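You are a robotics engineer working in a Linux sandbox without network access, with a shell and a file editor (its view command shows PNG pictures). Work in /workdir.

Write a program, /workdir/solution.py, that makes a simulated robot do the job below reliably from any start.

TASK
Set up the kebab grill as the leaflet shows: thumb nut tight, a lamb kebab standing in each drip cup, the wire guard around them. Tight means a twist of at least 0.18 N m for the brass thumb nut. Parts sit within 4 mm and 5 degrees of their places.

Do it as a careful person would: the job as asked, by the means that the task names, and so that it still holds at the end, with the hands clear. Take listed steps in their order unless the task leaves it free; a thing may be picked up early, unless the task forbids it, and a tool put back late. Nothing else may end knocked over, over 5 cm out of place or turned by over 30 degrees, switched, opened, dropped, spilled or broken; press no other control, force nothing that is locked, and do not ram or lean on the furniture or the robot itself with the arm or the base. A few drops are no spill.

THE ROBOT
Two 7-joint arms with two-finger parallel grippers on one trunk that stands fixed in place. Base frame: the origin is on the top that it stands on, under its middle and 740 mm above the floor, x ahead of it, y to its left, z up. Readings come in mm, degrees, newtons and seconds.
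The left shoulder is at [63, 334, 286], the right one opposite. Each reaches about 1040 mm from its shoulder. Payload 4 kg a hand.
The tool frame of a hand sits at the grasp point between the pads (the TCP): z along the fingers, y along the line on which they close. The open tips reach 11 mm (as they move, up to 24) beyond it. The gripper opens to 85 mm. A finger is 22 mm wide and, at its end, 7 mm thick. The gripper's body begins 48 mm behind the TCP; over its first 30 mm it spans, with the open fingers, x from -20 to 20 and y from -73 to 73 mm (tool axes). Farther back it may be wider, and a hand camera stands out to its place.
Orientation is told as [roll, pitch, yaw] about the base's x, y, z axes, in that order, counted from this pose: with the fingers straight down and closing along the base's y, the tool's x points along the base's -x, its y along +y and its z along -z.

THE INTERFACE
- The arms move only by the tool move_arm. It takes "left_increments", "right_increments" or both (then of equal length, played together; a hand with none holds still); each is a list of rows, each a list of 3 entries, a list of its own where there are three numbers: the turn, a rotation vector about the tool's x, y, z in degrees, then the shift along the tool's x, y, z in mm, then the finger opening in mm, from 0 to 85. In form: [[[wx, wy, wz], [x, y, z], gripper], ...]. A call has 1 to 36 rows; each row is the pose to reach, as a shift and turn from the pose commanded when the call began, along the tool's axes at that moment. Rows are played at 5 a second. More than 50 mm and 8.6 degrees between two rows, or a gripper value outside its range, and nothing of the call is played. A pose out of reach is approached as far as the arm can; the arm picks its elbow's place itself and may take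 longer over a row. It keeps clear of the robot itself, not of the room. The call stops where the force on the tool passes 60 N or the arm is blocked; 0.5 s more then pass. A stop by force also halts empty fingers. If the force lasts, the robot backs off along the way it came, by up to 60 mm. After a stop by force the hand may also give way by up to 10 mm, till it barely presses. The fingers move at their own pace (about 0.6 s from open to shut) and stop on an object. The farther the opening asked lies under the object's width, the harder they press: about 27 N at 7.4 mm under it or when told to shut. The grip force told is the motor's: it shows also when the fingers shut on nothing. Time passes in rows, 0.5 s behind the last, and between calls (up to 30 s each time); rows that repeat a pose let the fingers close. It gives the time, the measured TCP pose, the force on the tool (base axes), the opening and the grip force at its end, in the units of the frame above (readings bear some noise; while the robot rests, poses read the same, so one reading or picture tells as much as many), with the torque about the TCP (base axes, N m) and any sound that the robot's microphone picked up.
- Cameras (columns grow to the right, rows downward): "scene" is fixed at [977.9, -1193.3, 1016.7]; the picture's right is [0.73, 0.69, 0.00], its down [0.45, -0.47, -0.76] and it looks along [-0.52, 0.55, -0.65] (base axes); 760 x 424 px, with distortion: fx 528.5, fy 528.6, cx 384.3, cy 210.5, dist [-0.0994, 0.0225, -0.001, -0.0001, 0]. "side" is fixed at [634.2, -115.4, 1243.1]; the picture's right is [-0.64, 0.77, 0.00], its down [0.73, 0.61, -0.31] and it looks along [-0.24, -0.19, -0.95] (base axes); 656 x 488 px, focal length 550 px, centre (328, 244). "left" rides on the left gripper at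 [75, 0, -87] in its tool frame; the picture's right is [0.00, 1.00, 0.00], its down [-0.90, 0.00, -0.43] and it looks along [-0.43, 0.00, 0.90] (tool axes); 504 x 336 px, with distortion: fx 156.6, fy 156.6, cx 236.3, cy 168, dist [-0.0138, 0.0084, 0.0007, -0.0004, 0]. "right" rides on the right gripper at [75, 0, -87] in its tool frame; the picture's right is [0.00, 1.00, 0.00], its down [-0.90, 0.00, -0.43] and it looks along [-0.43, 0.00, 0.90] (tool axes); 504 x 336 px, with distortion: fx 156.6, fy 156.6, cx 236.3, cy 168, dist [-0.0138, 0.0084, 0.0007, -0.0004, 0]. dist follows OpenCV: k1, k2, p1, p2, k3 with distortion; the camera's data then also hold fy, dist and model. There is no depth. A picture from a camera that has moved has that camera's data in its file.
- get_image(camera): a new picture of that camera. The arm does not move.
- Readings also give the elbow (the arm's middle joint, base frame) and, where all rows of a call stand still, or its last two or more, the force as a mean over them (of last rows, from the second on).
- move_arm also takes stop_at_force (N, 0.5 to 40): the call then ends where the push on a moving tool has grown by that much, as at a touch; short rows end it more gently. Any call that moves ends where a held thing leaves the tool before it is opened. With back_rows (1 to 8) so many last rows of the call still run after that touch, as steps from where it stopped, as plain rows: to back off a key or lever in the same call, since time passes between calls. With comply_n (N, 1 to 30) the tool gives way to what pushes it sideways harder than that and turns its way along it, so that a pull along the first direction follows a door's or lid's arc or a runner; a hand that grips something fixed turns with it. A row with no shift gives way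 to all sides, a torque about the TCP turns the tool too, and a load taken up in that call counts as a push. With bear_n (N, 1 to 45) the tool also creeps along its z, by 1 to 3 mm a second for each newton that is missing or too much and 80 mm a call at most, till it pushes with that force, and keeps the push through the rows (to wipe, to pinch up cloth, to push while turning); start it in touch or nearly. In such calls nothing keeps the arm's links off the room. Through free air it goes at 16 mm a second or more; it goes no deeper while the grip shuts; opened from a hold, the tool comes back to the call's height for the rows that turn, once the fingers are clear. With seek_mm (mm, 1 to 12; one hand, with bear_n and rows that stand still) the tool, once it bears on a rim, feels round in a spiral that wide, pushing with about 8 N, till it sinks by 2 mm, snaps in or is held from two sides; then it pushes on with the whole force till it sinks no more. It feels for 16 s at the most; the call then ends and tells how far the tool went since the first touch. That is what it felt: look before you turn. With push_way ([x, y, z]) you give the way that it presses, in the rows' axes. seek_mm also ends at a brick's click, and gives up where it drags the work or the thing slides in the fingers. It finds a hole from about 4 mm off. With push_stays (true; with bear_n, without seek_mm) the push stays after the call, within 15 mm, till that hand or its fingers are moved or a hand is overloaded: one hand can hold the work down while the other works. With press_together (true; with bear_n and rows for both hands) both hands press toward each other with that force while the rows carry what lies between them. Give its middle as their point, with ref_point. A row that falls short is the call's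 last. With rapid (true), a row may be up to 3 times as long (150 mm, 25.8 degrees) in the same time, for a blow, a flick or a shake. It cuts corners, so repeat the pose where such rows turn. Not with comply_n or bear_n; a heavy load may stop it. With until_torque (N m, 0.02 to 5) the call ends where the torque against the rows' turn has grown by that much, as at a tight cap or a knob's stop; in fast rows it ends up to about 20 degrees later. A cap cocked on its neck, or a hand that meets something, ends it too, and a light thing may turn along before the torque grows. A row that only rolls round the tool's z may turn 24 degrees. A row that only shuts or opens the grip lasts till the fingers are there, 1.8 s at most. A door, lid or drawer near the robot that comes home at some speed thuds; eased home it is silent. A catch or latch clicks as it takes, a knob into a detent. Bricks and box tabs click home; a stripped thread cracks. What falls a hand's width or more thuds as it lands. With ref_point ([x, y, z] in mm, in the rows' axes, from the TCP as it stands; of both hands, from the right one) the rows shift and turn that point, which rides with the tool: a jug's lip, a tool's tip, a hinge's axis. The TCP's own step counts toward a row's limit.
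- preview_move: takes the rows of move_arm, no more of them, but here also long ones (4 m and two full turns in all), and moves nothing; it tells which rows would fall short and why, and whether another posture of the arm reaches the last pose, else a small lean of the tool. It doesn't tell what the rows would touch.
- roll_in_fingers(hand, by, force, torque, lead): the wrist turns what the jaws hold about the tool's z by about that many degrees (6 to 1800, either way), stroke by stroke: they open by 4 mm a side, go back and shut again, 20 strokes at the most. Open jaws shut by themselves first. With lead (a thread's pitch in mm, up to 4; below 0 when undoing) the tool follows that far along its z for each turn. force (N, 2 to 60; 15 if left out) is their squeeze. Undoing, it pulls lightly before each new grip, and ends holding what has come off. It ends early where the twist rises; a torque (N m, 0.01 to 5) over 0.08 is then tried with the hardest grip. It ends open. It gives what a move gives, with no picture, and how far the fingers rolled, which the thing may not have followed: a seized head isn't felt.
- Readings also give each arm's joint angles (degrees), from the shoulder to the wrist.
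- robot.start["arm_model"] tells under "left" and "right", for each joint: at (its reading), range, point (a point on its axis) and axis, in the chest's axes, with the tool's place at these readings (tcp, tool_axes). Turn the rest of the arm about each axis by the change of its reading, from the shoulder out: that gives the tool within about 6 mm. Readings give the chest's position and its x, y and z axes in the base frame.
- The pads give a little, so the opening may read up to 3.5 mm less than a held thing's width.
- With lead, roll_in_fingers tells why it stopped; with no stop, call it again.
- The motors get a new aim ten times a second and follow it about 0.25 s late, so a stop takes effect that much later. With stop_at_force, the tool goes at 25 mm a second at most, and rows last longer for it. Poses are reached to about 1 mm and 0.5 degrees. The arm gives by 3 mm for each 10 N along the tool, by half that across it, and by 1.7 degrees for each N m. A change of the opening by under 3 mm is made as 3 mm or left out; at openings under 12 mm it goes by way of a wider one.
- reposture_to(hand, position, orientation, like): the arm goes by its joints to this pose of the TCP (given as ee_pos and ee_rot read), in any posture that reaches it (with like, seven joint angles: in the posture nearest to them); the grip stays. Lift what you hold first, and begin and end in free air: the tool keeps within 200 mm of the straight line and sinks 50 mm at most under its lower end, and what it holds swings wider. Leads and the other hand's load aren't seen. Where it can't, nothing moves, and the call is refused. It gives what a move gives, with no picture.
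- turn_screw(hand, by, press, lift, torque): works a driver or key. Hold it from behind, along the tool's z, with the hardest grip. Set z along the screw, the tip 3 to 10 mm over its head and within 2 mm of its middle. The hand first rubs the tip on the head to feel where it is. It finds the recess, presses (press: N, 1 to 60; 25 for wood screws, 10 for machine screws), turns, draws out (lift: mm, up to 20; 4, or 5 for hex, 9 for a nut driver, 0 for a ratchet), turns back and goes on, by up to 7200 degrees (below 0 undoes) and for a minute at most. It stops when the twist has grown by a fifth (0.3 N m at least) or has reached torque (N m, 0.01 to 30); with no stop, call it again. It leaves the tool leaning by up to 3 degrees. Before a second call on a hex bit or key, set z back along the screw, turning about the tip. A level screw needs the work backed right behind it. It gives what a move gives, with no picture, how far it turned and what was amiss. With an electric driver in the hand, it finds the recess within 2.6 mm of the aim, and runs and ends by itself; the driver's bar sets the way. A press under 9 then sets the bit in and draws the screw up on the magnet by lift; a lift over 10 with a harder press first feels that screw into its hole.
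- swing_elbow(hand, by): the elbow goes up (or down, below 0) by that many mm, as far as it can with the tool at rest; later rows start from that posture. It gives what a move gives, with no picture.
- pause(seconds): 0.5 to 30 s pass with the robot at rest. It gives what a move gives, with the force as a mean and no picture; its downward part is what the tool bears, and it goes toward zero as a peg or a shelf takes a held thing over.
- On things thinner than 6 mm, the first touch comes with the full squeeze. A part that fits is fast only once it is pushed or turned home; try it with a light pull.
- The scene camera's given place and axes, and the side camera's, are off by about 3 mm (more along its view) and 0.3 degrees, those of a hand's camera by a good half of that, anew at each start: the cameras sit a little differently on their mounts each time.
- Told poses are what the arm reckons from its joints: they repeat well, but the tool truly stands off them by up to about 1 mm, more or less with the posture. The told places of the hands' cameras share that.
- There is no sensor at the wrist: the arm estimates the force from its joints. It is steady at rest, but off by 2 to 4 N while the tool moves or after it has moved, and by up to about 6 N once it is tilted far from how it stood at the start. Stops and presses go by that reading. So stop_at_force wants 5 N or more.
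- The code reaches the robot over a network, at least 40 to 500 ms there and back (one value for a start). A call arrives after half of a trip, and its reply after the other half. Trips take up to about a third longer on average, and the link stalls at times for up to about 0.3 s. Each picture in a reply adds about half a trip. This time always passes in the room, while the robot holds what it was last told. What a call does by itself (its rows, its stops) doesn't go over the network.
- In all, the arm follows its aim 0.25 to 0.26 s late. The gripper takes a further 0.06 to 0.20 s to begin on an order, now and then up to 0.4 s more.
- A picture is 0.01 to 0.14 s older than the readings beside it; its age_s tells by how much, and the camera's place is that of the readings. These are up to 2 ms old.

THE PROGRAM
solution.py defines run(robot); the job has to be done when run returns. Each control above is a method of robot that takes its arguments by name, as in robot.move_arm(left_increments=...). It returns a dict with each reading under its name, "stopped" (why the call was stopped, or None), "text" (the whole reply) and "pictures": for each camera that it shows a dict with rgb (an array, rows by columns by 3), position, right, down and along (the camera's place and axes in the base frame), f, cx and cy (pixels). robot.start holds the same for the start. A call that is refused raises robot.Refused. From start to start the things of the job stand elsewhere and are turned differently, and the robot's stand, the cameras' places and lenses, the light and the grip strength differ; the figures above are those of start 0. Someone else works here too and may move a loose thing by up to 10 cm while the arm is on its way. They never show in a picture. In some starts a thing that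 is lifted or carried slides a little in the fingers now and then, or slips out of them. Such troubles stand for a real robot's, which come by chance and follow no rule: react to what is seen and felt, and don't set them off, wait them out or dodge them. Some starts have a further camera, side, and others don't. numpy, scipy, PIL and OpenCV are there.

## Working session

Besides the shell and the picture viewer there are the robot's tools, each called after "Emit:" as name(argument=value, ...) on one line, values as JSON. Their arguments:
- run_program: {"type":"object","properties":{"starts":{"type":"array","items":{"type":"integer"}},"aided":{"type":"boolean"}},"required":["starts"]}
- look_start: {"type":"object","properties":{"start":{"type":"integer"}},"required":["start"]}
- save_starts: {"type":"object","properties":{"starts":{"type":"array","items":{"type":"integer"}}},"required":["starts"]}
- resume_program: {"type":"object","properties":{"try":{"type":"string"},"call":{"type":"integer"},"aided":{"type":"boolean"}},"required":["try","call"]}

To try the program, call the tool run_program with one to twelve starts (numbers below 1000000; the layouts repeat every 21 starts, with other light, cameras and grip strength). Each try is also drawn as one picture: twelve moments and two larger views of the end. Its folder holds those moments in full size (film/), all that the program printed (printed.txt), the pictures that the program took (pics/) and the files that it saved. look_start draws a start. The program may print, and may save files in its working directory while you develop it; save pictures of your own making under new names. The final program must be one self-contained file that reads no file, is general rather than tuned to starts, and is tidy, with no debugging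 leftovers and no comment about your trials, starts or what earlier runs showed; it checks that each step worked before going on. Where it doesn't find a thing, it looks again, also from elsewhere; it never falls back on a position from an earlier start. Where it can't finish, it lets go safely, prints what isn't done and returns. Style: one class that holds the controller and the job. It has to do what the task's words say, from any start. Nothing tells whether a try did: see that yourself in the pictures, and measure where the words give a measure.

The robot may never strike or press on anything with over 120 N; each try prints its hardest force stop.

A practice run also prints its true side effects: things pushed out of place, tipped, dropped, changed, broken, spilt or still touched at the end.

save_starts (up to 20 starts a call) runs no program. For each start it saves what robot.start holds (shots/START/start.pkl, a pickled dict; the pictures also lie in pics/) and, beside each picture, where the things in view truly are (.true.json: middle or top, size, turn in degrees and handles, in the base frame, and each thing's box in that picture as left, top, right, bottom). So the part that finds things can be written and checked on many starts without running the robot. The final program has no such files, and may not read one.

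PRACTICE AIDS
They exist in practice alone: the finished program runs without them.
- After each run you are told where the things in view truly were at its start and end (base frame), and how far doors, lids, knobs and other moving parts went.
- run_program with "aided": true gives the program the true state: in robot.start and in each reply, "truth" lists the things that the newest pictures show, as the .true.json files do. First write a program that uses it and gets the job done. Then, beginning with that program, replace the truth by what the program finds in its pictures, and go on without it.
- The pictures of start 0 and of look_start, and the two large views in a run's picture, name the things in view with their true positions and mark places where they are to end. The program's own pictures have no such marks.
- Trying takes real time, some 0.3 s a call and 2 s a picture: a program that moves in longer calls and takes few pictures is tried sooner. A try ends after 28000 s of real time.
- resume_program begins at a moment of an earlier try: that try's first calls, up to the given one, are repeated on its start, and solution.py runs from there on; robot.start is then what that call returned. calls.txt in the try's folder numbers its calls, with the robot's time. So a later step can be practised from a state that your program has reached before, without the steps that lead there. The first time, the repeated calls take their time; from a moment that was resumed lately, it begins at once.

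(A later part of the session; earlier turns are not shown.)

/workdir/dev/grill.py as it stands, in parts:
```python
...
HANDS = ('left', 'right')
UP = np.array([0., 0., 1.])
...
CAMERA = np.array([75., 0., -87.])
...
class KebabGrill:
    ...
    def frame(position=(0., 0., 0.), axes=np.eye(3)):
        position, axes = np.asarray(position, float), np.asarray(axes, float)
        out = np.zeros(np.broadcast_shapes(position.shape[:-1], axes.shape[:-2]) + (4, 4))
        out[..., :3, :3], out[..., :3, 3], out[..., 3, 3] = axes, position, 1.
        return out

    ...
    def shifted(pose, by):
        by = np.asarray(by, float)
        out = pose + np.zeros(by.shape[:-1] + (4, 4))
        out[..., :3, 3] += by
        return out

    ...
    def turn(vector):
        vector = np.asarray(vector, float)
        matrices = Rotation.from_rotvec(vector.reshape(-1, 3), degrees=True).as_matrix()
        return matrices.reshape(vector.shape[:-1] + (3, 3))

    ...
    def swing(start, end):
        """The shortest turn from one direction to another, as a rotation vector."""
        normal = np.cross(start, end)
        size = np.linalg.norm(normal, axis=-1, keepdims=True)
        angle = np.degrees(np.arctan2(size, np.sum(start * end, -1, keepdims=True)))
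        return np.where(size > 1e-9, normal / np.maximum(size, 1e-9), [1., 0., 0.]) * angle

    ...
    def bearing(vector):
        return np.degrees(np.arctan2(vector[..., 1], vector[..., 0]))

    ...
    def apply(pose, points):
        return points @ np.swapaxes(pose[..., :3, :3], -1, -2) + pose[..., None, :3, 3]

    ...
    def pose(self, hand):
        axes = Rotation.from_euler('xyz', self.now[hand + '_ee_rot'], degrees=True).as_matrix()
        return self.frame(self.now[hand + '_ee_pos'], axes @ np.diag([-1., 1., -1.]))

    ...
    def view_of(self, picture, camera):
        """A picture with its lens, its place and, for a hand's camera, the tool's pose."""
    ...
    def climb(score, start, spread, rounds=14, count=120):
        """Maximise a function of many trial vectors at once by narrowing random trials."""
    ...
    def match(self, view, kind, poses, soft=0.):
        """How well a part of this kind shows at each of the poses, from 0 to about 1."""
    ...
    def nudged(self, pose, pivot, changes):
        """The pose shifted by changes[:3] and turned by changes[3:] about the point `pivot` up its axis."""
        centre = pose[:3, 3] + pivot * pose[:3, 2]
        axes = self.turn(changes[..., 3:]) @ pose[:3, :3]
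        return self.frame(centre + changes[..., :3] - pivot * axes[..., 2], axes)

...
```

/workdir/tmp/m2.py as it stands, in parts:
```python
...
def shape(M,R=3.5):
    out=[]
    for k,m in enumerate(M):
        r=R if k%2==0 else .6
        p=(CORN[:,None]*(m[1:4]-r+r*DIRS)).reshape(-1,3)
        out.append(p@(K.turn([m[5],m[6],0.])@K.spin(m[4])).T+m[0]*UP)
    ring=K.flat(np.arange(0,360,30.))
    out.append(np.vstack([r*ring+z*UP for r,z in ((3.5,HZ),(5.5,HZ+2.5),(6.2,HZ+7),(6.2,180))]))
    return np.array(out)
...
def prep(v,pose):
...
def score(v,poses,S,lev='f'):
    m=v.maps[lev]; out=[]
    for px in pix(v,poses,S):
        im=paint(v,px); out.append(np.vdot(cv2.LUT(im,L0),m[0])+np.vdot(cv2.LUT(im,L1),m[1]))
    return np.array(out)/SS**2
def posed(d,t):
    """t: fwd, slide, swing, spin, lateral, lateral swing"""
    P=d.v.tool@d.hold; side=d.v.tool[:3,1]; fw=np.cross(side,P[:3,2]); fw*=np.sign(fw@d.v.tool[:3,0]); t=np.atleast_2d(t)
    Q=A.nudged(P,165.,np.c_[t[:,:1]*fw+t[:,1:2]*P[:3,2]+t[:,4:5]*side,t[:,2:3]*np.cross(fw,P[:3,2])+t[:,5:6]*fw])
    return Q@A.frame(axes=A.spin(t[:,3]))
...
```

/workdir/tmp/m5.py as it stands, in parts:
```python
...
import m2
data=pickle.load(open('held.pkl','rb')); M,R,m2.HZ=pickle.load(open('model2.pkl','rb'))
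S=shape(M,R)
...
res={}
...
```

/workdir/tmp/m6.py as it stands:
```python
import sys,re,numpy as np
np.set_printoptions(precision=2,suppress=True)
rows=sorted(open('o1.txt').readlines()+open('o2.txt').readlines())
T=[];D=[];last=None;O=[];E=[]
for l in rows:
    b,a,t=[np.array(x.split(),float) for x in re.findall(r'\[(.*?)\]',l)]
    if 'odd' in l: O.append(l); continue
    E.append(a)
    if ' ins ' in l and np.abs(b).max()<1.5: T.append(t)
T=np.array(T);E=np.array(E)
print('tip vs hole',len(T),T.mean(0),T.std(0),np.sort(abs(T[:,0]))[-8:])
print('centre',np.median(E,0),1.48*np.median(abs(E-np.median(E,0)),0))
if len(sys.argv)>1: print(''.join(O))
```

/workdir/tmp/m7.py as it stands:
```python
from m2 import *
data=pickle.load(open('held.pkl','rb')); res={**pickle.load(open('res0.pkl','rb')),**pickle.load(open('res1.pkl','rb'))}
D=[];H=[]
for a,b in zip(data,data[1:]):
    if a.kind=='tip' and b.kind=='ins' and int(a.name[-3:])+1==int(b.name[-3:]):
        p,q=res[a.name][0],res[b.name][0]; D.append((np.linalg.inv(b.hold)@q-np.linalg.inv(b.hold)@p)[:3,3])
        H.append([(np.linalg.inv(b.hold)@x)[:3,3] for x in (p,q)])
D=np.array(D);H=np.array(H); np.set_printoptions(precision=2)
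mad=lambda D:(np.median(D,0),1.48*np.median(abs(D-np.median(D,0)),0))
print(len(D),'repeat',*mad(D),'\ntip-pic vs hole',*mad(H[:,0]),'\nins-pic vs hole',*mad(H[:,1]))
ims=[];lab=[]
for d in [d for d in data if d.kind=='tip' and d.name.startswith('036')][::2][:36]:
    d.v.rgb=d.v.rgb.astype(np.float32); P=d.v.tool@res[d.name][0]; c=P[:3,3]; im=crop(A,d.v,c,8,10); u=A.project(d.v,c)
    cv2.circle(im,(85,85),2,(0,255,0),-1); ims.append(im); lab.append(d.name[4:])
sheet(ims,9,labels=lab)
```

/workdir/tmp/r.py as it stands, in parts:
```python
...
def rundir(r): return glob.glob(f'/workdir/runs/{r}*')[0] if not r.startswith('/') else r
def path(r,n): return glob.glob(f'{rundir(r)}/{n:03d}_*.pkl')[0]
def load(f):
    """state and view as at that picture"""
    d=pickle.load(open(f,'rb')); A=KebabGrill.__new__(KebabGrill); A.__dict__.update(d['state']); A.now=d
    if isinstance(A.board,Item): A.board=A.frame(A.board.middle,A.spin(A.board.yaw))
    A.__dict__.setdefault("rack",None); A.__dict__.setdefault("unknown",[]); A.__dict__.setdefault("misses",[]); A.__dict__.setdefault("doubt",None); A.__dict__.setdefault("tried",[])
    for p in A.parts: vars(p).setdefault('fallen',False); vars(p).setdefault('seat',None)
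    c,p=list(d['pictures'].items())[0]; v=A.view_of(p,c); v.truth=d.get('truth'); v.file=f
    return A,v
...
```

View /workdir/tmp/a.png

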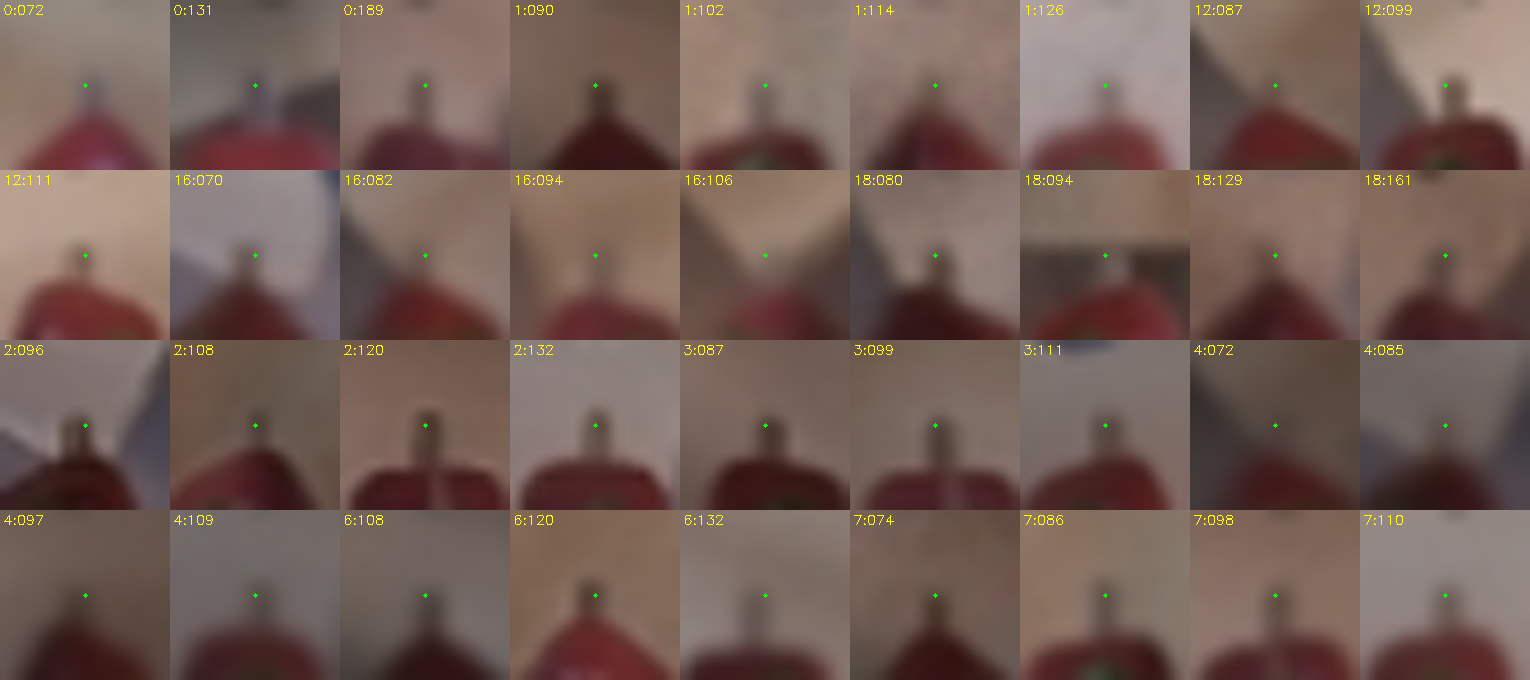

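```bash
cd /workdir/tmp; sed -i 's/+m\[0\]\*UP)/+np.r_[m[7:9] if len(m)>7 else [0,0],m[0]])/' m2.py; cat > m4.py <<'E'
from m2 import *
import m2
data=pickle.load(open('held.pkl','rb')); M,R,m2.HZ=pickle.load(open('model2.pkl','rb')); res={**pickle.load(open('res0.pkl','rb')),**pickle.load(open('res1.pkl','rb'))}
M=np.c_[M[:,:7],np.zeros((7,2))]
use=[]; sigs={}
for a,b in zip(data,data[1:]):
    if a.kind=='tip' and b.kind=='ins' and int(a.name[-3:])+1==int(b.name[-3:]):
        if np.abs((res[a.name][0]-b.hold)[:3,3]).max()<3.2:
            a.hold=b.hold; use.append(a)
            if np.abs((res[b.name][0]-b.hold)[:3,3]).max()<3.2: use.append(b)
for d in use: d.sp=np.array([.7,.5,.35,3,.4,.25]); d.w=1
for d in data:
    if d.grip and d.grip.odd and d.t and d.grip.tilt>0:
        # anchor the odd ones on the true centre and the pads
        P=d.v.tool@d.hold; top=(d.v.tool@res[d.name][0]@[0,0,165,1])[:3]; top0=(P@[0,0,165,1])[:3]
        if np.linalg.norm(top-top0)>4.5: continue
        c=np.array(d.t['centre']); ax=(top0-c)/np.linalg.norm(top0-c); side=d.v.tool[:3,1]; ax-=side*(ax@side)
        Q=A.nudged(P,165.,np.r_[0,0,0,A.swing(P[:3,2],ax/np.linalg.norm(ax))]); Q[:3,3]+=Q[:3,2]*(Q[:3,2]@(c-Q[:3,3])-90)
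        d.hold=np.linalg.inv(d.v.tool)@Q; d.sp=np.array([.5,.4,.35,3,.4,.25]); d.w=5; use.append(d); print(d.name)
print(len(use))
for d in use:
    P=d.v.tool@d.hold; prep(d.v,P); d.x=np.array([0,0,0,A.bearing((np.linalg.inv(d.hold)@res[d.name][0])[:3,0]),0,0.]); d.x0=d.x.copy(); d.P=posed(d,d.x)
def fitall(S):
    global M
    for d in use:
        def f(t):
            P=posed(d,t); return score(d.v,P,S)+6*A.match(d.v,'kebab',P,.3)-.1*(((t-d.x0)/d.sp)**2).sum(1)
        d.x,d.s=A.climb(f,d.x,d.sp*.8,6,40)
    dx=np.array([d.x-d.x0 for d in use]); w=np.array([d.w for d in use]); print('corr',(dx[w==1].mean(0)*10).round(),(dx.std(0)*10).round(),'odd',(dx[w>1].mean(0)*10).round())
    for d in use: d.x-=dx[w==d.w].mean(0)*[1,1,1,0,1,1]; d.P=posed(d,d.x)
    # the part of the corrections that turns with the kebab belongs to the shape
    E=np.array([np.linalg.inv(posed(d,d.x0)[0])@d.P[0] for d in use]).mean(0); E[2,3]=0; print('body',E[:2,3].round(2),(E[:2,2]*165).round(2))
    F=A.frame(E[:3,3],A.turn(A.swing(UP,E[:3,2]/np.linalg.norm(E[:3,2]))))
    for d in use: d.P=d.P@np.linalg.inv(F)
    M[:,7:9]+=E[:2,3]+M[:,:1]*E[:2,2]
def tot(M,R): S=shape(M,R); return sum(score(d.v,d.P,S)[0]*d.w for d in use)/sum(d.w for d in use)
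for it in range(5):
    cur=tot(M,R)
    for k in range(7):
        for j,st in enumerate([.6,.4,.4,.5,2,3,3,.4,.4]):
            v=[]
            for sg in (-1,1):
                N=M.copy(); N[k,j]+=sg*st; v.append(tot(N,R))
            den=2*cur-v[0]-v[1]
            M[k,j]+=st*np.clip((v[1]-v[0])/2/max(den,1e-3),-1.3,1.3); cur=tot(M,R)
    Rs=[R-.5,R,R+.5]; R=Rs[np.argmax([tot(M,r) for r in Rs])]
    h0=m2.HZ; v=[]
    for h in (-.4,0,.4): m2.HZ=h0+h; v.append(tot(M,R))
    m2.HZ=h0+.4*(np.argmax(v)-1)
    print(it,round(cur,2),R,m2.HZ,flush=True); fitall(shape(M,R))
print(M)
pickle.dump((M,R,m2.HZ),open('model3.pkl','wb'))
E
time python m4.py; sed -i 's/model2.pkl/model3.pkl/' m5.py; (python m5.py 0 > o1.txt & python m5.py 1 > o2.txt; wait); python m6.py 1; python m7.py
```

```text
035_19:264
036_0:126
036_0:156
036_0:157
036_18:116
036_8:137
036_8:138
202
0 26.31 3.5 147.6
corr [-0. -1.  1. -1. -1. -0.] [6. 3. 2. 8. 5. 2.] odd [-5. -3. -3. -3. -3.  1.]
body [-0.1 -0.1] [0.1 0.1]
1 29.42 3.5 147.6
corr [-0. -1.  1. -3. -1. -0.] [6. 3. 2. 9. 5. 2.] odd [-4. -2. -3. -1. -2.  1.]
body [-0.  -0.1] [0.  0.1]
2 29.56 3.5 147.6
corr [ 0. -0.  1. -5. -1. -0.] [ 6.  3.  2. 10.  5.  2.] odd [-3. -2. -3. -2. -1.  2.]
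body [-0.  -0.1] [0.  0.1]
3 29.61 3.5 147.6
corr [-0. -0.  1. -7. -1.  0.] [ 6.  3.  2. 10.  5.  2.] odd [-3. -2. -3. -6. -2.  2.]
body [-0. -0.] [-0.   0.1]
4 29.62 3.5 147.6
corr [ 0. -0.  1. -8. -1. -0.] [ 6.  3.  2. 11.  5.  2.] odd [-3. -1. -3. -0. -2.  1.]
body [-0.  -0.1] [-0.   0.1]
[[ 48.4  10.9  10.   11.2   0.3   2.2  -2.6  -0.7  -0.7]
 [ 62.8  12.   11.1   2.8  38.9  -3.4  -3.1  -0.1   0.2]
 [ 74.7  10.6   9.7  10.   72.3  -3.2   1.9   0.6   0.3]
 [ 88.7  10.8  11.6   2.2  22.3   3.7  -1.7  -0.1  -0.2]
 [103.6   9.5  10.4  10.4  57.5  -2.4   1.1   0.3   0.5]
 [117.   11.6  10.6   2.3   6.5   4.6  -3.1  -0.   -0.1]
 [130.7  10.3   9.3   9.6  41.9  -3.3  -1.5  -0.1   0.8]]
tip vs hole 69 [ 0.37 -0.01 -0.06] [1.3  1.05 0.44] [2.2 2.3 2.4 2.4 2.7 2.9 3.2 3.7]
centre [ 0.1 -0.1 -0.1] [1.04 0.74 0.59]
035_19:128 ins odd-45 before [ 0.9 -0.2  0.7] after [ 0.8 -0.2  0.7] tipmove [-0.2 -0.1 -0.1] tilt 0.5/1 spin    0 s 4.8 t 0.6
035_19:129 ins odd-45 before [-3.6 -0.1  1. ] after [ 0.1 -0.1  0.8] tipmove [-8.9 -0.   0.4] tilt 3.4/3 spin    5 s 4.0 t 0.5
035_19:197 ins odd 30 before [-0.6  0.7 -6.2] after [ 1.  -0.6  1.2] tipmove [-2.6  1.2 -7.4] tilt 0.6/1 spin   -3 s 31.7 t 0.9
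035_19:227 ins odd-45 before [15.5  0.8  2.8] after [3.3 0.5 2. ] tipmove [24.9  0.6  1.7] tilt 8.2/11 spin -176 s 6.3 t 0.6
035_19:264 ins odd 38 before [-0.4 -0.1 -1.7] after [ 0.4 -1.5  1. ] tipmove [-1.4  2.2 -2.7] tilt 0.6/1 spin    3 s 35.3 t 0.8
035_5:155 ins odd-38 before [-1.6 -0.9 -2.4] after [ 0.6 -1.1 -2.2] tipmove [-1.8  0.  -0.1] tilt 0.2/1 spin    7 s 5.2 t 0.8
035_5:156 ins odd-38 before [ 0.1 -0.4 -1.4] after [ 1.  -1.4 -1.2] tipmove [ 1.8  0.7 -0.1] tilt 1.8/2 spin    5 s 5.1 t 0.6
036_0:126 ins odd 45 before [ 1.1 -0.1 -0.2] after [3.5 0.6 1.1] tipmove [-2.9 -0.5 -1.3] tilt 0.4/1 spin   -4 s 39.1 t 1.1
036_0:156 ins odd 60 before [-18.4   1.5   3.5] after [2.3 0.2 0.5] tipmove [-45.    2.5   6.4] tilt 15.7/17 spin   -2 s 35.5 t 1.0
036_0:157 ins odd 60 before [5.3 0.2 3.5] after [ 2.1 -0.2  1.3] tipmove [7.6 0.8 2.3] tilt 2.5/2 spin    0 s 37.8 t 0.9
036_18:116 ins odd 52 before [-0.4  0.7  0.1] after [1.8 0.4 0.1] tipmove [-3.9  0.3  0.1] tilt 1.2/1 spin    3 s 43.4 t 0.9
036_18:200 ins odd-38 before [ 5.9 -1.2 -0.6] after [ 0.9 -1.2 -0.9] tipmove [13.6 -0.2  0.7] tilt 5.1/5 spin   -1 s 5.5 t 0.6
036_8:137 ins odd 60 before [ 1.4  0.4 -0.7] after [-0.7 -0.  -0.1] tipmove [ 4.6  0.7 -0.6] tilt 1.7/1 spin   -5 s 44.4 t 1.3
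036_8:138 ins odd 60 before [3.6 0.4 1.1] after [-0.8  0.4  0. ] tipmove [9.5 0.1 1.3] tilt 3.5/3 spin   -6 s 44.7 t 1.0

108 repeat [ 0.21  0.01 -0.09] [1.   0.89 0.44] 
tip-pic vs hole [ 0.34  0.04 -0.06] [0.89 1.32 0.34] 
ins-pic vs hole [ 0.48  0.05 -0.09] [1.37 1.26 0.39]
real	1m39.623s
user	1m38.312s
sys	0m1.488s
```

View /workdir/tmp/a.png

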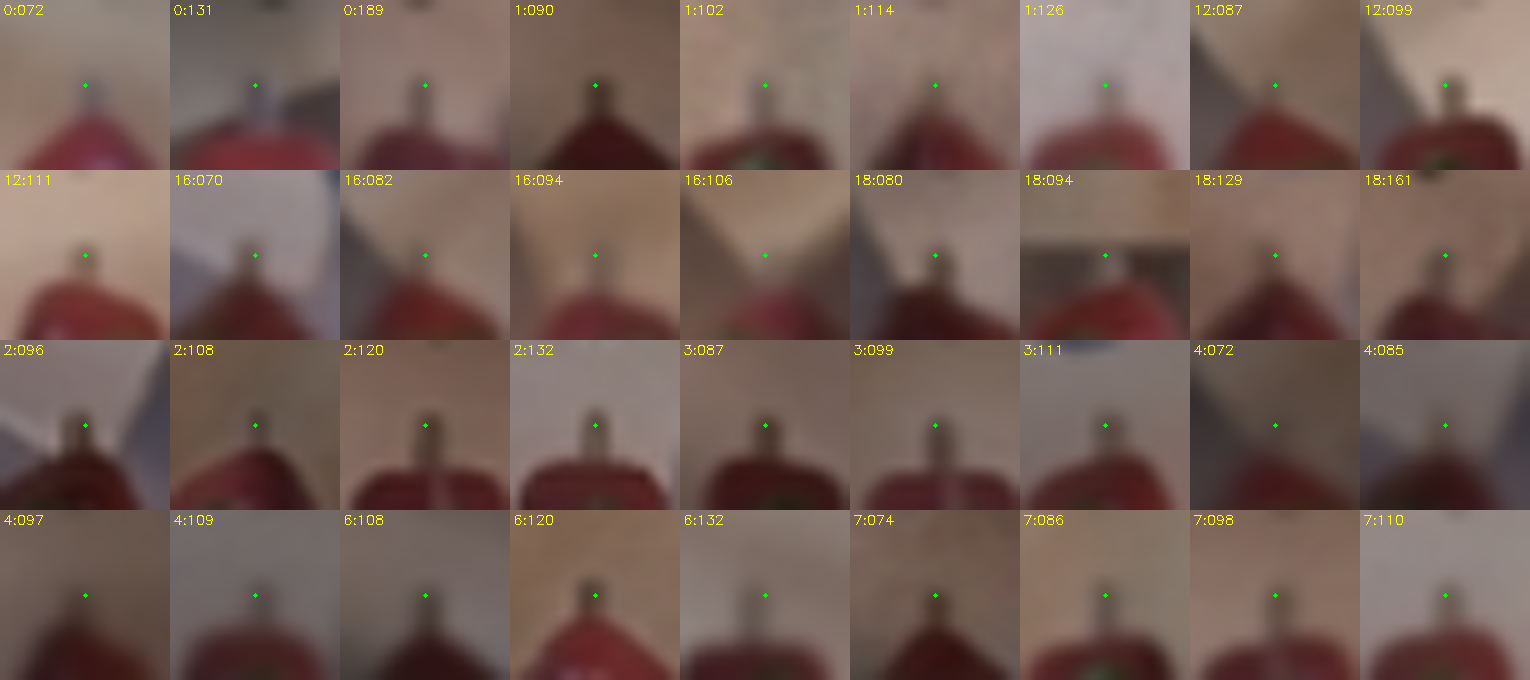

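```bash
cd /workdir/tmp; cat > m8.py <<'E'
from m2 import *
data=pickle.load(open('held.pkl','rb'))
np.set_printoptions(precision=2)
for run in ('036_12','036_2','036_16'):
  for d in data:
    if d.name.startswith(run+':'):
        N=np.linalg.inv(d.v.tool)@d.v.told
        print(d.name,d.kind,d.v.camera,N[:3,3],Rotation.from_matrix(N[:3,:3]).as_euler('xyz',degrees=True))
s=pickle.load(open('/workdir/shots/2/start.pkl','rb')); print(s.keys()); print({k:v for k,v in s['pictures']['left'].items() if k!='rgb'})
E
python m8.py; ls ../runs/036_start2/pics | head -3; head -c 1500 ../runs/036_start2/calls.txt
```

```text
036_12:081 tip left [ 74.28  -0.1  -87.02] [-25.51  -0.01  90.03]
036_12:082 ins left [ 74.64   1.06 -87.22] [-25.46   0.03  90.08]
036_12:087 tip left [ 76.35  -0.23 -87.33] [-25.54   0.03  90.05]
036_12:088 ins left [ 76.49  -0.25 -87.24] [-25.49   0.01  90.03]
036_12:093 tip left [ 74.31   0.4  -86.52] [-25.5   -0.01  90.02]
036_12:094 ins left [ 76.42   0.01 -87.35] [-25.53  -0.02  89.95]
036_12:099 tip left [ 76.25  -0.38 -87.27] [-25.49  -0.01  89.98]
036_12:100 ins left [ 74.1    0.77 -86.99] [-25.48  -0.04  90.05]
036_12:105 tip left [ 76.3   -0.1  -87.08] [-25.49  -0.01  90.02]
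036_12:106 ins left [ 76.02   0.89 -87.51] [-25.45  -0.04  90.08]
036_12:111 tip left [ 76.59   0.05 -87.33] [-25.52  -0.03  90.  ]
036_12:112 ins left [ 75.94   0.61 -87.7 ] [-25.45  -0.01  90.01]
036_12:117 tip left [ 76.25   0.74 -87.1 ] [-25.49  -0.06  90.07]
036_12:118 ins left [ 74.4    0.71 -86.91] [-25.52   0.03  90.03]
036_2:096 tip right [ 75.07   0.41 -87.31] [-25.49  -0.08  90.04]
036_2:097 ins right [ 75.32   0.34 -87.79] [-25.57  -0.04  90.03]
036_2:102 tip left [ 76.1   -0.03 -87.16] [-25.56  -0.03  90.  ]
036_2:103 ins left [ 75.73  -0.86 -87.68] [-25.49  -0.07  90.01]
036_2:108 tip right [ 74.54  -0.03 -87.44] [-25.49  -0.01  90.04]
036_2:109 ins right [ 75.15   0.02 -87.43] [-25.58   0.02  90.01]
036_2:114 tip left [ 74.59  -0.62 -86.93] [-25.52   0.04  90.07]
036_2:115 ins left [ 76.1   -0.35 -87.25] [-25.5   -0.07  90.05]
036_2:120 tip right [ 75.03   0.27 -87.64] [-25.54  -0.08  90.05]
036_2:121 ins right [ 75.19  -0.03 -87.89] [-25.55   0.04  90.06]
036_2:126 tip left [ 75.81  -0.44 -87.47] [-25.51  -0.02  90.05]
036_2:127 ins left [ 74.3    0.37 -86.79] [-25.47   0.01  90.06]
036_2:132 tip right [ 75.41   0.44 -87.47] [-25.59  -0.05  90.03]
036_2:133 ins right [ 74.69   0.36 -87.76] [-25.51  -0.09  89.99]
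036_16:070 tip left [ 73.94  -0.14 -86.77] [-25.41   0.04  90.05]
036_16:071 ins left [ 75.08  -0.95 -87.13] [-25.49   0.03  90.15]
036_16:076 tip left [ 74.15   0.66 -86.76] [-25.41  -0.06  89.99]
036_16:077 ins left [ 74.3    0.5  -86.64] [-25.41  -0.02  89.99]
036_16:082 tip left [ 74.69   0.65 -86.86] [-25.42  -0.12  90.02]
036_16:083 ins left [ 74.33   0.73 -87.09] [-25.36  -0.11  90.08]
036_16:088 tip left [ 75.76  -0.7  -87.35] [-25.56   0.05  90.1 ]
036_16:089 ins left [ 75.46  -1.12 -86.73] [-25.57   0.05  90.11]
036_16:094 tip left [ 75.93  -0.56 -87.36] [-25.62   0.01  90.02]
036_16:095 ins left [ 74.75  -0.44 -86.95] [-25.46   0.06  90.11]
036_16:100 tip left [ 74.52   0.16 -86.71] [-25.43  -0.07  90.02]
036_16:101 ins left [ 74.28  -0.04 -86.63] [-25.42  -0.05  90.08]
036_16:106 tip left [ 75.73  -0.76 -87.41] [-25.55   0.    90.12]
036_16:107 ins left [ 75.52  -0.79 -87.2 ] [-25.54   0.08  90.1 ]
dict_keys(['stopped', 'text', 'time', 'left_ee_pos', 'left_ee_rot', 'left_force', 'left_torque', 'left_opening', 'left_grasp_force', 'left_joint angles', 'left_elbow', 'right_ee_pos', 'right_ee_rot', 'right_force', 'right_torque', 'right_opening', 'right_grasp_force', 'right_joint angles', 'right_elbow', 'chest position', 'chest axes', 'pictures', 'arm_model'])
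{'position': array([384.9, -20.8, 455.7]), 'right': array([0., 1., 0.]), 'down': array([ 0.9 , -0.  ,  0.43]), 'along': array([ 0.43,  0.  , -0.9 ]), 'f': 156.6, 'cx': 236.3, 'cy': 168.0, 'fy': 156.6, 'dist': array([-0.01,  0.01,  0.  , -0.  ,  0.  ]), 'model': 'radial', 'age_s': 0.042}
000_left.json
000_left.png
000_right.json
1 0.8 s move_arm
2 1.8 s move_arm
3 5.8 s move_arm
4 8.4 s move_arm
5 11.6 s move_arm
6 14.6 s move_arm
7 14.7 s get_image
8 18.5 s move_arm
9 18.6 s get_image
10 21.4 s move_arm
11 21.6 s get_image
12 24.4 s move_arm
13 24.5 s get_image
14 27.4 s move_arm
15 27.5 s get_image
16 31.1 s move_arm
17 34.2 s move_arm
18 37.2 s move_arm
19 40.0 s move_arm
20 40.1 s get_image
21 43.0 s move_arm
22 43.1 s get_image
23 46.0 s move_arm
24 46.0 s get_image
25 48.9 s move_arm
26 49.0 s get_image
27 53.0 s move_arm
28 57.3 s move_arm
29 60.5 s move_arm
30 64.3 s move_arm
31 66.2 s swing_elbow
32 66.3 s get_image
33 70.7 s move_arm
34 74.8 s move_arm
35 77.7 s move_arm
36 79.1 s swing_elbow
37 81.1 s move_arm
38 81.2 s get_image
39 83.3 s move_arm
40 83.4 s get_image
41 85.6 s move_arm
42 85.6 s get_image
43 87.4 s move_arm
44 87.5 s get_image
45 89.4 s move_arm
46 89.5 s get_image
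47 92.3 s move_arm
48 95.5 s move_arm
49 95.6 s get_image
50 97.5 s move_arm
51 99.6 s swing_elbow
52 99.7 s get_image
53 101.4 s move_arm
54 101.5 s get_image
55 103.8 s move_arm
56 103.9 s get_image
57 105.5 s move_arm
58 105.6 s get_image
59 108.3 s move_arm
60 108.4 s get_image
61 113.8 s move_arm
62 116.7 s move_arm
63 118.0 s swing_elbow
64 118.2 s get_image
65 119.7 s move_arm
66 119.8 s get_image
67 121.6 s move_arm
68 121.7 s get_image
69 123.2 s move_arm
70 123.4 s get_image
71 143.8 s move_arm
72 143.9 s get_image
73 147.6 s move_arm
74 147.7 s get_image
75 149.2 s move_arm
76 149.3 s get_image
77 15
```

```bash
cd /workdir/tmp; cat > m8.py <<'E'
from r import *
np.set_printoptions(precision=2)
import os
for run in ('036_start12','036_start2'):
  for f in sorted(glob.glob(rundir(run)+'/*.pkl'))[::4]:
    A,v=load(f)
    if v.camera not in HANDS: continue
    N=A.frame(CAMERA,Rotation.from_euler('xyz',[-25.5,0,90],degrees=True).as_matrix())
    Q=v.tool@N
    print(os.path.basename(f)[:22].ljust(22),v.camera.ljust(5),v.tool[:3,3].round(),'world',v.told[:3,3]-Q[:3,3],Rotation.from_matrix(v.told[:3,:3]@Q[:3,:3].T).as_rotvec(degrees=True),'tool',(v.told[:3,3]-Q[:3,3])@v.tool[:3,:3], 'age',A.now['pictures'][v.camera]['age_s'])
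  print({h:m[:3,3] for h,m in A.mount.items()})
for k in range(0,12):
    s=pickle.load(open(f'/workdir/shots/{k}/start.pkl','rb')); A.now=s
    print(k,[((np.linalg.inv(A.pose(h))@A.view_of(s['pictures'][h],h).told)[:3,3]) for h in HANDS])
E
python m8.py
```

```text
001_find_grill.pkl     left  [203. 600. 289.] world [1.2 0.1 0.1] [ 0.01 -0.06  0.06] tool [ 1.2  -0.11  0.1 ] age 0.071
005_check_camera.pkl   left  [249. 598. 255.] world [ 0.88 -0.25  0.2 ] [ 0.01  0.01 -0.01] tool [-0.9  -0.17 -0.2 ] age 0.067
009_survey.pkl         left  [130. 930. 251.] world [ 1.32 -0.1   0.1 ] [-0.09  0.05 -0.06] tool [1.32 0.11 0.14] age 0.079
013_survey.pkl         left  [196. 431. 255.] world [ 1.4  -0.55 -0.03] [-0.02 -0.02 -0.05] tool [ 1.4   0.55 -0.09] age 0.068
017_survey.pkl         left  [130. 111. 251.] world [ 1.27 -0.6   0.2 ] [ 0.06 -0.01 -0.  ] tool [1.29 0.59 0.02] age 0.09
021_look_round.pkl     left  [207. 872. 251.] world [ 1.49 -0.3   0.29] [-0.02  0.06 -0.04] tool [ 1.52  0.3  -0.02] age 0.088
025_insert_ring.pkl    left  [250. 596. 251.] world [ 1.15 -0.61 -0.38] [ 0.01 -0.04 -0.  ] tool [ 1.14 -0.49 -0.56] age 0.064
029_take_tube.pkl      left  [106. 188. 222.] world [ 1.34 -1.03 -0.03] [ 0.03 -0.02 -0.07] tool [ 1.56 -0.64 -0.11] age 0.068
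033_take_cap.pkl       left  [162. 335. 137.] world [ 1.62 -0.19 -0.07] [-0.04 -0.1  -0.01] tool [ 1.36  0.18 -0.88] age 0.081
037_take_nut.pkl       left  [139. 249. 128.] world [ 1.49 -0.58  0.06] [-0.03 -0.01 -0.03] tool [ 1.26 -0.24 -0.95] age 0.075
041_take_cup.pkl       left  [329. 122. 113.] world [ 1.12 -0.67 -0.14] [ 0.04  0.03 -0.05] tool [ 0.68 -1.12 -0.08] age 0.084
045_take_cup.pkl       left  [355. 191. 122.] world [ 1.24 -0.73  0.2 ] [ 0.02 -0.04 -0.02] tool [ 0.97 -0.91 -0.56] age 0.096
049_take_cup.pkl       left  [300. 348. 120.] world [ 0.97 -0.27  0.07] [-0.01 -0.1   0.01] tool [ 0.89  0.27 -0.39] age 0.075
053_take_cup.pkl       left  [302. 274. 122.] world [ 0.82 -0.25 -0.16] [ 0.01 -0.07 -0.03] tool [ 0.76  0.39 -0.15] age 0.076
057_take_cup.pkl       left  [380. 352. 122.] world [ 1.29 -0.35  0.23] [ 0.05 -0.01 -0.1 ] tool [ 0.43  1.22 -0.42] age 0.071
061_take_cup.pkl       left  [446. 362. 113.] world [ 1.   -1.05  0.13] [-0.05 -0.04 -0.03] tool [ 1.01 -0.08 -1.03] age 0.081
065_look_round.pkl     left  [348. 445. 252.] world [ 1.69 -0.3  -0.21] [0.03 0.05 0.01] tool [1.63 0.3  0.5 ] age 0.083
069_inspect.pkl        left  [438. 371. 108.] world [ 1.07 -0.25  0.01] [ 0.06  0.   -0.04] tool [-0.75  0.8   0.06] age 0.094
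073_insert_cup.pkl     left  [226. 668. 136.] world [ 0.77 -0.18 -0.08] [-0.02  0.02 -0.01] tool [-0.57 -0.04  0.55] age 0.07
077_insert_cup.pkl     left  [296. 652. 135.] world [ 1.18 -0.5  -0.19] [-0.03 -0.07 -0.02] tool [ 1.1   0.29 -0.62] age 0.092
081_find_tip_kebab.pkl left  [207. 764. 259.] world [ 0.69 -0.1   0.21] [ 0.   -0.01 -0.03] tool [-0.72 -0.1  -0.02] age 0.093
085_take_kebab.pkl     left  [383. 794. 272.] world [ 1.   -0.59 -0.09] [ 0.01  0.04 -0.01] tool [-1.11  0.29  0.19] age 0.065
089_seated_kebab.pkl   left  [161. 570. 349.] world [ 1.6  -0.71  0.17] [ 0.04  0.01 -0.11] tool [ 1.59  0.71 -0.31] age 0.088
093_find_tip_kebab.pkl left  [234. 821. 259.] world [ 0.86 -0.2  -0.29] [-0.    0.   -0.02] tool [-0.69  0.4   0.48] age 0.067
097_take_kebab.pkl     left  [329. 808. 271.] world [ 1.18 -0.53  0.  ] [ 0.08 -0.01 -0.09] tool [-1.28  0.13  0.12] age 0.093
101_seated_kebab.pkl   left  [196. 609. 349.] world [ 0.74 -0.09  0.11] [ 0.02 -0.05 -0.05] tool [-0.46  0.59 -0.07] age 0.065
105_find_tip_kebab.pkl left  [385. 772. 259.] world [ 1.23 -0.34 -0.26] [-0.   -0.01 -0.02] tool [ 1.3  -0.1  -0.08] age 0.066
109_take_kebab.pkl     left  [354. 761. 272.] world [ 0.69 -0.62  0.17] [ 0.06  0.   -0.06] tool [-0.84 -0.42 -0.09] age 0.064
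113_seated_kebab.pkl   left  [210. 654. 349.] world [ 1.59 -0.13 -0.36] [-0.01  0.04 -0.07] tool [1.33 0.91 0.25] age 0.089
117_find_tip_kebab.pkl left  [265. 773. 259.] world [ 1.24 -0.73 -0.22] [ 0.04 -0.01 -0.08] tool [ 1.25  0.74 -0.1 ] age 0.083
121_look_round.pkl     left  [157. 525. 251.] world [ 1.13 -0.46  0.31] [ 0.05  0.   -0.03] tool [ 1.16  0.46 -0.11] age 0.09
125_take_guard.pkl     left  [ 234. 1023.  258.] world [ 0.88 -0.53  0.22] [ 0.02 -0.05 -0.02] tool [0.74 0.75 0.1 ] age 0.096
129_seated_guard.pkl   left  [232. 538. 306.] world [1.   0.01 0.26] [ 0.04 -0.07  0.05] tool [ 0.25  0.96 -0.3 ] age 0.064
{'left': array([-2.01,  2.69,  0.08])}
001_find_grill.pkl     right [ 198. -290.  306.] world [ 0.14 -0.35  0.62] [ 0.06  0.03 -0.06] tool [ 0.09  0.35 -0.63] age 0.019
005_check_camera.pkl   right [ 325. -276.  255.] world [ 0.39 -0.31  0.73] [ 0.02  0.1  -0.11] tool [-0.5   0.09 -0.73] age 0.033
009_check_camera.pkl   left  [ 224. -227.  256.] world [ 0.88  1.09 -0.3 ] [ 0.02  0.08 -0.01] tool [ 1.39 -0.11  0.3 ] age 0.035
013_survey.pkl         left  [127.  39. 252.] world [0.75 0.49 0.1 ] [ 0.01  0.02 -0.05] tool [ 0.75 -0.49  0.03] age 0.019
017_survey.pkl         right [ 129. -472.  251.] world [ 0.32 -0.41  0.9 ] [ 0.07 -0.   -0.05] tool [ 0.36  0.48 -0.85] age 0.029
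021_survey.pkl         right [ 126. -781.  251.] world [-0.07 -0.46  0.71] [ 0.07 -0.02 -0.07] tool [ 0.05  0.46 -0.71] age 0.017
025_look_round.pkl     right [203. -28. 251.] world [ 0.27 -0.01  0.7 ] [-0.    0.06 -0.09] tool [ 0.39  0.01 -0.64] age 0.026
029_insert_ring.pkl    right [ 247. -298.  248.] world [ 0.49 -0.49  0.72] [-0.01  0.05  0.  ] tool [-0.01 -0.07 -0.99] age 0.045
033_take_tube.pkl      right [ 188. -661.  211.] world [ 0.22 -0.1   0.3 ] [-0.03  0.05 -0.03] tool [ 0.27  0.1  -0.25] age 0.023
037_take_cap.pkl       right [ 290. -525.  117.] world [ 0.04 -0.11  0.61] [ 0.04  0.1  -0.03] tool [-0.09 -0.11 -0.61] age 0.02
041_take_nut.pkl       right [ 230. -695.  108.] world [ 0.44 -0.47  0.61] [-0.04  0.02  0.  ] tool [ 0.29 -0.55 -0.64] age 0.046
045_take_cup.pkl       right [ 318. -644.  124.] world [ 0.47 -0.61  0.28] [ 0.02  0.06 -0.05] tool [ 0.27 -0.65 -0.42] age 0.024
049_take_cup.pkl       right [ 299. -554.  123.] world [ 0.07 -0.01  0.6 ] [ 0.06  0.09 -0.  ] tool [-0.15  0.02 -0.58] age 0.019
053_take_cup.pkl       right [ 379. -557.  122.] world [ 0.21 -0.32  0.83] [ 0.   -0.05 -0.08] tool [-0.03  0.18 -0.89] age 0.021
057_take_cup.pkl       right [ 406. -632.  117.] world [ 0.23 -0.24  0.44] [ 0.06  0.07 -0.02] tool [-0.44 -0.31 -0.14] age 0.031
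061_take_cup.pkl       right [ 454. -308.  112.] world [ 0.34 -0.29  0.34] [ 0.04  0.07 -0.06] tool [-0.18  0.45 -0.28] age 0.025
065_take_cup.pkl       right [ 151. -614.  118.] world [ 0.24 -0.48  0.35] [ 0.01  0.03 -0.03] tool [ 0.1   0.47 -0.42] age 0.027
069_look_round.pkl     right [  64. -537.  251.] world [ 0.39 -0.45  0.49] [ 0.05  0.08 -0.06] tool [ 0.47  0.45 -0.42] age 0.041
073_take_cup.pkl       right [  97. -579.  126.] world [ 0.33 -0.41  0.62] [ 0.06  0.03 -0.09] tool [ 0.43  0.19 -0.66] age 0.017
077_look_round.pkl     right [ 154. -538.  251.] world [ 0.32 -0.15  0.5 ] [ 0.02  0.07 -0.01] tool [ 0.4   0.15 -0.43] age 0.028
081_inspect.pkl        right [ 151. -616.  109.] world [ 0.03 -0.6   0.72] [-0.06  0.05 -0.07] tool [ 0.44 -0.33 -0.76] age 0.037
085_look_round.pkl     right [ 146. -217.  268.] world [ 0.28 -0.67  0.58] [ 0.08  0.07 -0.01] tool [ 0.24  0.67 -0.6 ] age 0.018
089_seated_cup.pkl     left  [ 182. -214.  244.] world [0.8  0.65 0.1 ] [-0.01  0.05 -0.02] tool [-0.63 -0.8  -0.21] age 0.025
093_seated_cup.pkl     right [ 186. -201.  243.] world [ 0.19 -0.39  0.7 ] [ 0.02  0.04 -0.01] tool [ 0.48  0.24 -0.63] age 0.015
097_insert_kebab.pkl   right [ 184. -322.  277.] world [ 0.55 -0.26  0.69] [ 0.02  0.08 -0.04] tool [ 0.32  0.34 -0.79] age 0.029
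101_take_kebab.pkl     left  [241. -76. 248.] world [0.64 0.94 0.44] [ 0.02 -0.02 -0.03] tool [ 0.94 -0.3  -0.71] age 0.035
105_seated_kebab.pkl   left  [ 126. -161.  309.] world [0.72 0.95 0.21] [-0.03  0.07 -0.05] tool [-0.33 -1.1  -0.38] age 0.046
109_insert_kebab.pkl   right [ 229. -358.  277.] world [ 0.21 -0.15  0.38] [ 0.03  0.08 -0.  ] tool [ 0.15  0.02 -0.43] age 0.045
113_take_kebab.pkl     left  [358. -87. 250.] world [0.61 0.49 0.31] [-0.04  0.04 -0.07] tool [-0.55 -0.61 -0.17] age 0.022
117_seated_kebab.pkl   left  [ 199. -110.  308.] world [0.68 0.25 0.14] [ 0.05  0.1  -0.09] tool [ 0.   -0.72 -0.16] age 0.031
121_insert_kebab.pkl   right [ 287. -345.  278.] world [ 0.37 -0.2   0.81] [-0.02  0.07 -0.05] tool [ 0.19 -0.03 -0.89] age 0.043
125_take_kebab.pkl     left  [ 325. -131.  248.] world [0.5  0.77 0.04] [-0.01 -0.02 -0.04] tool [ 0.69 -0.55 -0.23] age 0.016
129_seated_kebab.pkl   left  [ 286. -220.  335.] world [ 0.8   0.65 -0.1 ] [ 0.02 -0.01 -0.05] tool [-0.66 -0.8  -0.02] age 0.016
133_insert_kebab.pkl   right [ 311. -291.  277.] world [ 0.34 -0.15  0.82] [ 0.01  0.09 -0.02] tool [-0.31  0.36 -0.76] age 0.04
137_look_round.pkl     right [ 256. -400.  251.] world [ 0.13 -0.32  0.6 ] [-0.02  0.02 -0.06] tool [-0.03  0.31 -0.61] age 0.028
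141_take_guard.pkl     right [162. 160. 223.] world [ 0.32 -0.28  0.98] [ 0.04  0.06 -0.02] tool [-0.31  0.29 -0.98] age 0.041
{'right': array([-0.22, -1.76, -0.21]), 'left': array([ 0.25, -1.25, -0.26])}
0 [array([ 75.65,  -1.2 , -87.07]), array([ 75.5 ,   0.15, -87.7 ])]
1 [array([ 74.6,   0.7, -87. ]), array([ 74.8 ,  -0.3 , -87.36])]
2 [array([ 74.1 ,   0.85, -87.4 ]), array([ 74.9,  -0.5, -87.4])]
3 [array([ 74.1,  -0.3, -87.1]), array([ 75.05,  -0.23, -87.83])]
4 [array([ 75.8 ,  -0.83, -87.1 ]), array([ 74.9,   0.3, -87.8])]
5 [array([ 74.4,   0.9, -87.1]), array([ 74.9,  -0.3, -87.5])]
6 [array([ 73.9,  -0.4, -87.2]), array([ 75.2,  -0.6, -87.8])]
7 [array([ 75.25,  -0.8 , -86.93]), array([ 75.15,   0.2 , -87.73])]
8 [array([ 74.3,  -0.5, -87.4]), array([ 75.5,   0. , -87.9])]
9 [array([ 75.85,  -0.55, -86.93]), array([ 75.  ,   0.15, -87.7 ])]
10 [array([ 74.7 ,   0.87, -87.3 ]), array([ 74.8,  -0.2, -87.6])]
11 [array([ 75.6,  -0.9, -87.2]), array([ 75.35,   0.38, -87.63])]
```

```bash
cd /workdir/tmp; cat > m9.py <<'E'
from m2 import *
data=pickle.load(open('held.pkl','rb'))
off={}
for d in data: off.setdefault((d.name.split(':')[0],d.v.camera),[]).append(d.v.told[:3,3]-A.apply(d.v.tool,CAMERA[None])[0])
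off={k:np.mean(v,0) for k,v in off.items()}
shift=None
for d in data:
    o=off[d.name.split(':')[0],d.v.camera]; v=d.v; mount=np.linalg.inv(v.told)@v.pose
    v.told[:3,3]=A.apply(v.tool,CAMERA[None])[0]; v.pose=v.told@mount
    if d.kind=='tip': shift=(o@v.tool[:3,:3])*[1,0,1]
    if not(d.grip and d.grip.odd): d.hold=A.shifted(d.hold,-shift)
    d.off=o
E=[]
for d in data:
    if d.t and d.kind=='ins':
        e=d.t['centre']-(d.v.tool@d.hold@[0,0,90,1])[:3]
        if abs(e).max()<3: E.append(np.r_[e,d.off])
E=np.array(E); np.set_printoptions(precision=2); print(np.linalg.lstsq(E[:,3:],E[:,:3])[0], E[:,:3].std(0))
pickle.dump(data,open('held2.pkl','wb'))
E
python m9.py; sed -i "s/'held.pkl'/'held2.pkl'/" m4.py m5.py m7.py; sed -i 's/model3.pkl/model2.pkl/' m5.py;  (python m5.py 0 > o1.txt & python m5.py 1 > o2.txt; wait); python m6.py; python m7.py; python m4.py; sed -i 's/model2.pkl/model3.pkl/' m5.py; (python m5.py 0 > o1.txt & python m5.py 1 > o2.txt; wait); python m6.py 1; python m7.py
```

```text
[[ 0.16 -0.27  0.1 ]
 [ 0.04 -0.11  0.1 ]
 [ 0.27  0.1   0.36]] [0.78 0.72 0.73]
tip vs hole 80 [ 0.37 -0.01 -0.21] [1.06 0.71 0.45] [2.  2.  2.2 2.4 2.4 2.7 3.1 4. ]
centre [ 0.  -0.1  0.2] [0.59 0.59 0.59]
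108 repeat [ 0.37 -0.04 -0.1 ] [0.55 0.51 0.41] 
tip-pic vs hole [ 0.07  0.17 -0.09] [0.97 1.03 0.3 ] 
ins-pic vs hole [ 0.41  0.14 -0.21] [1.02 0.84 0.46]
035_19:264
036_0:126
036_0:156
036_0:157
036_18:116
036_8:137
036_8:138
205
0 27.52 3.5 148.0
corr [-0. -1.  1. -1. -1. -0.] [4. 3. 2. 7. 3. 2.] odd [-4. -3. -3. -8. -5.  2.]
body [-0.1 -0.1] [0.1 0.1]
1 29.34 3.5 148.0
corr [-0. -0.  1. -5. -1. -0.] [4. 3. 2. 8. 3. 2.] odd [-2. -2. -3.  0. -5.  1.]
body [-0.1 -0. ] [0.1 0.1]
2 29.45 3.5 148.0
corr [-0. -0.  0. -7. -1. -0.] [4. 3. 2. 9. 3. 2.] odd [-3. -2. -3. -6. -5.  2.]
body [-0.1 -0.1] [0.1 0.1]
3 29.49 3.5 148.0
corr [-0. -0.  0. -8. -1. -0.] [ 4.  3.  2. 10.  3.  2.] odd [-3. -2. -2. -2. -5.  1.]
body [-0.1 -0.1] [0.1 0.1]
4 29.52 3.5 147.6
corr [ -0.  -0.   1. -10.  -1.  -0.] [ 4.  3.  2. 11.  3.  2.] odd [-2. -1. -2. -5. -5.  2.]
body [-0.1 -0.1] [0.1 0.1]
[[ 48.2  11.   10.1  11.    0.3   2.1  -2.8  -0.7  -0.7]
 [ 62.5  11.9  11.    2.8  38.9  -3.2  -1.5  -0.2   0.2]
 [ 74.6  10.5   9.7  10.   72.7  -2.7   0.3   0.5   0.3]
 [ 88.7  10.7  11.6   2.3  22.4   4.3  -1.   -0.1  -0.2]
 [103.5   9.5  10.4  10.5  57.9  -2.    1.    0.3   0.5]
 [116.9  11.5  10.5   2.4   6.7   5.1  -2.9  -0.1  -0.1]
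 [130.7  10.2   9.3   9.7  42.2  -2.8  -1.4  -0.1   0.8]]
tip vs hole 80 [ 0.41 -0.01 -0.07] [1.01 0.72 0.42] [1.9 1.9 2.  2.  2.1 2.9 3.1 3.7]
centre [ 0.2 -0.1  0. ] [0.59 0.59 0.59]
035_19:128 ins odd-45 before [ 0.9 -0.2  0.7] after [ 1.1 -0.2  0.8] tipmove [-0.6 -0.  -0.2] tilt 0.6/1 spin   -1 s 4.9 t 0.7
035_19:129 ins odd-45 before [-3.6 -0.1  1. ] after [ 0.8 -0.   1. ] tipmove [-9.8 -0.2  0.2] tilt 3.5/3 spin   -2 s 5.1 t 0.7
035_19:197 ins odd 30 before [-0.6  0.7 -6.2] after [0.9 0.3 1.2] tipmove [-2.7  0.5 -7.4] tilt 0.8/1 spin   -3 s 32.5 t 0.9
035_19:227 ins odd-45 before [15.5  0.8  2.8] after [3.5 0.5 2. ] tipmove [24.6  0.5  1.7] tilt 8.2/11 spin -178 s 6.4 t 0.6
035_19:264 ins odd 38 before [-0.4 -0.1 -1.7] after [ 0.8 -0.8  1. ] tipmove [-1.9  1.4 -2.8] tilt 0.6/1 spin    2 s 35.7 t 0.9
035_5:155 ins odd-38 before [-1.6 -0.9 -2.4] after [ 0.9 -1.9 -2.2] tipmove [-2.   0.7 -0.1] tilt 0.3/1 spin    6 s 5.0 t 0.6
035_5:156 ins odd-38 before [ 0.1 -0.4 -1.4] after [ 0.8 -1.3 -1.4] tipmove [2.1 0.6 0.1] tilt 1.9/2 spin    6 s 4.9 t 0.7
036_0:126 ins odd 45 before [ 1.1 -0.1 -0.2] after [ 2.6 -0.3  0.4] tipmove [-2.4  0.3 -0.6] tilt 0.6/1 spin   -4 s 39.5 t 0.9
036_0:156 ins odd 60 before [-18.4   1.5   3.5] after [2.2 0.3 0.5] tipmove [-44.8   2.3   6.3] tilt 15.6/17 spin   -1 s 35.4 t 1.1
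036_0:157 ins odd 60 before [5.3 0.2 3.5] after [ 1.8 -0.3  1.8] tipmove [8.3 0.9 1.8] tilt 2.7/2 spin    0 s 38.0 t 1.0
036_18:116 ins odd 52 before [-0.4  0.7  0.1] after [1.4 0.3 0.5] tipmove [-3.2  0.7 -0.3] tilt 1.0/1 spin    2 s 43.7 t 1.6
036_18:200 ins odd-38 before [ 5.9 -1.2 -0.6] after [ 0.2 -1.3 -0.7] tipmove [14.3 -0.   0.4] tilt 5.1/5 spin    1 s 5.6 t 0.6
036_8:137 ins odd 60 before [ 1.4  0.4 -0.7] after [-0.6 -0.8 -0.3] tipmove [ 4.4  1.5 -0.4] tilt 1.7/1 spin   -4 s 43.7 t 1.2
036_8:138 ins odd 60 before [3.6 0.4 1.1] after [-0.6 -0.5 -0.1] tipmove [9.2 1.1 1.4] tilt 3.5/3 spin   -6 s 43.9 t 1.0

108 repeat [ 0.35 -0.   -0.13] [0.59 0.5  0.33] 
tip-pic vs hole [0.1  0.1  0.01] [0.79 1.08 0.28] 
ins-pic vs hole [ 0.5   0.02 -0.13] [0.94 0.87 0.5 ]
```

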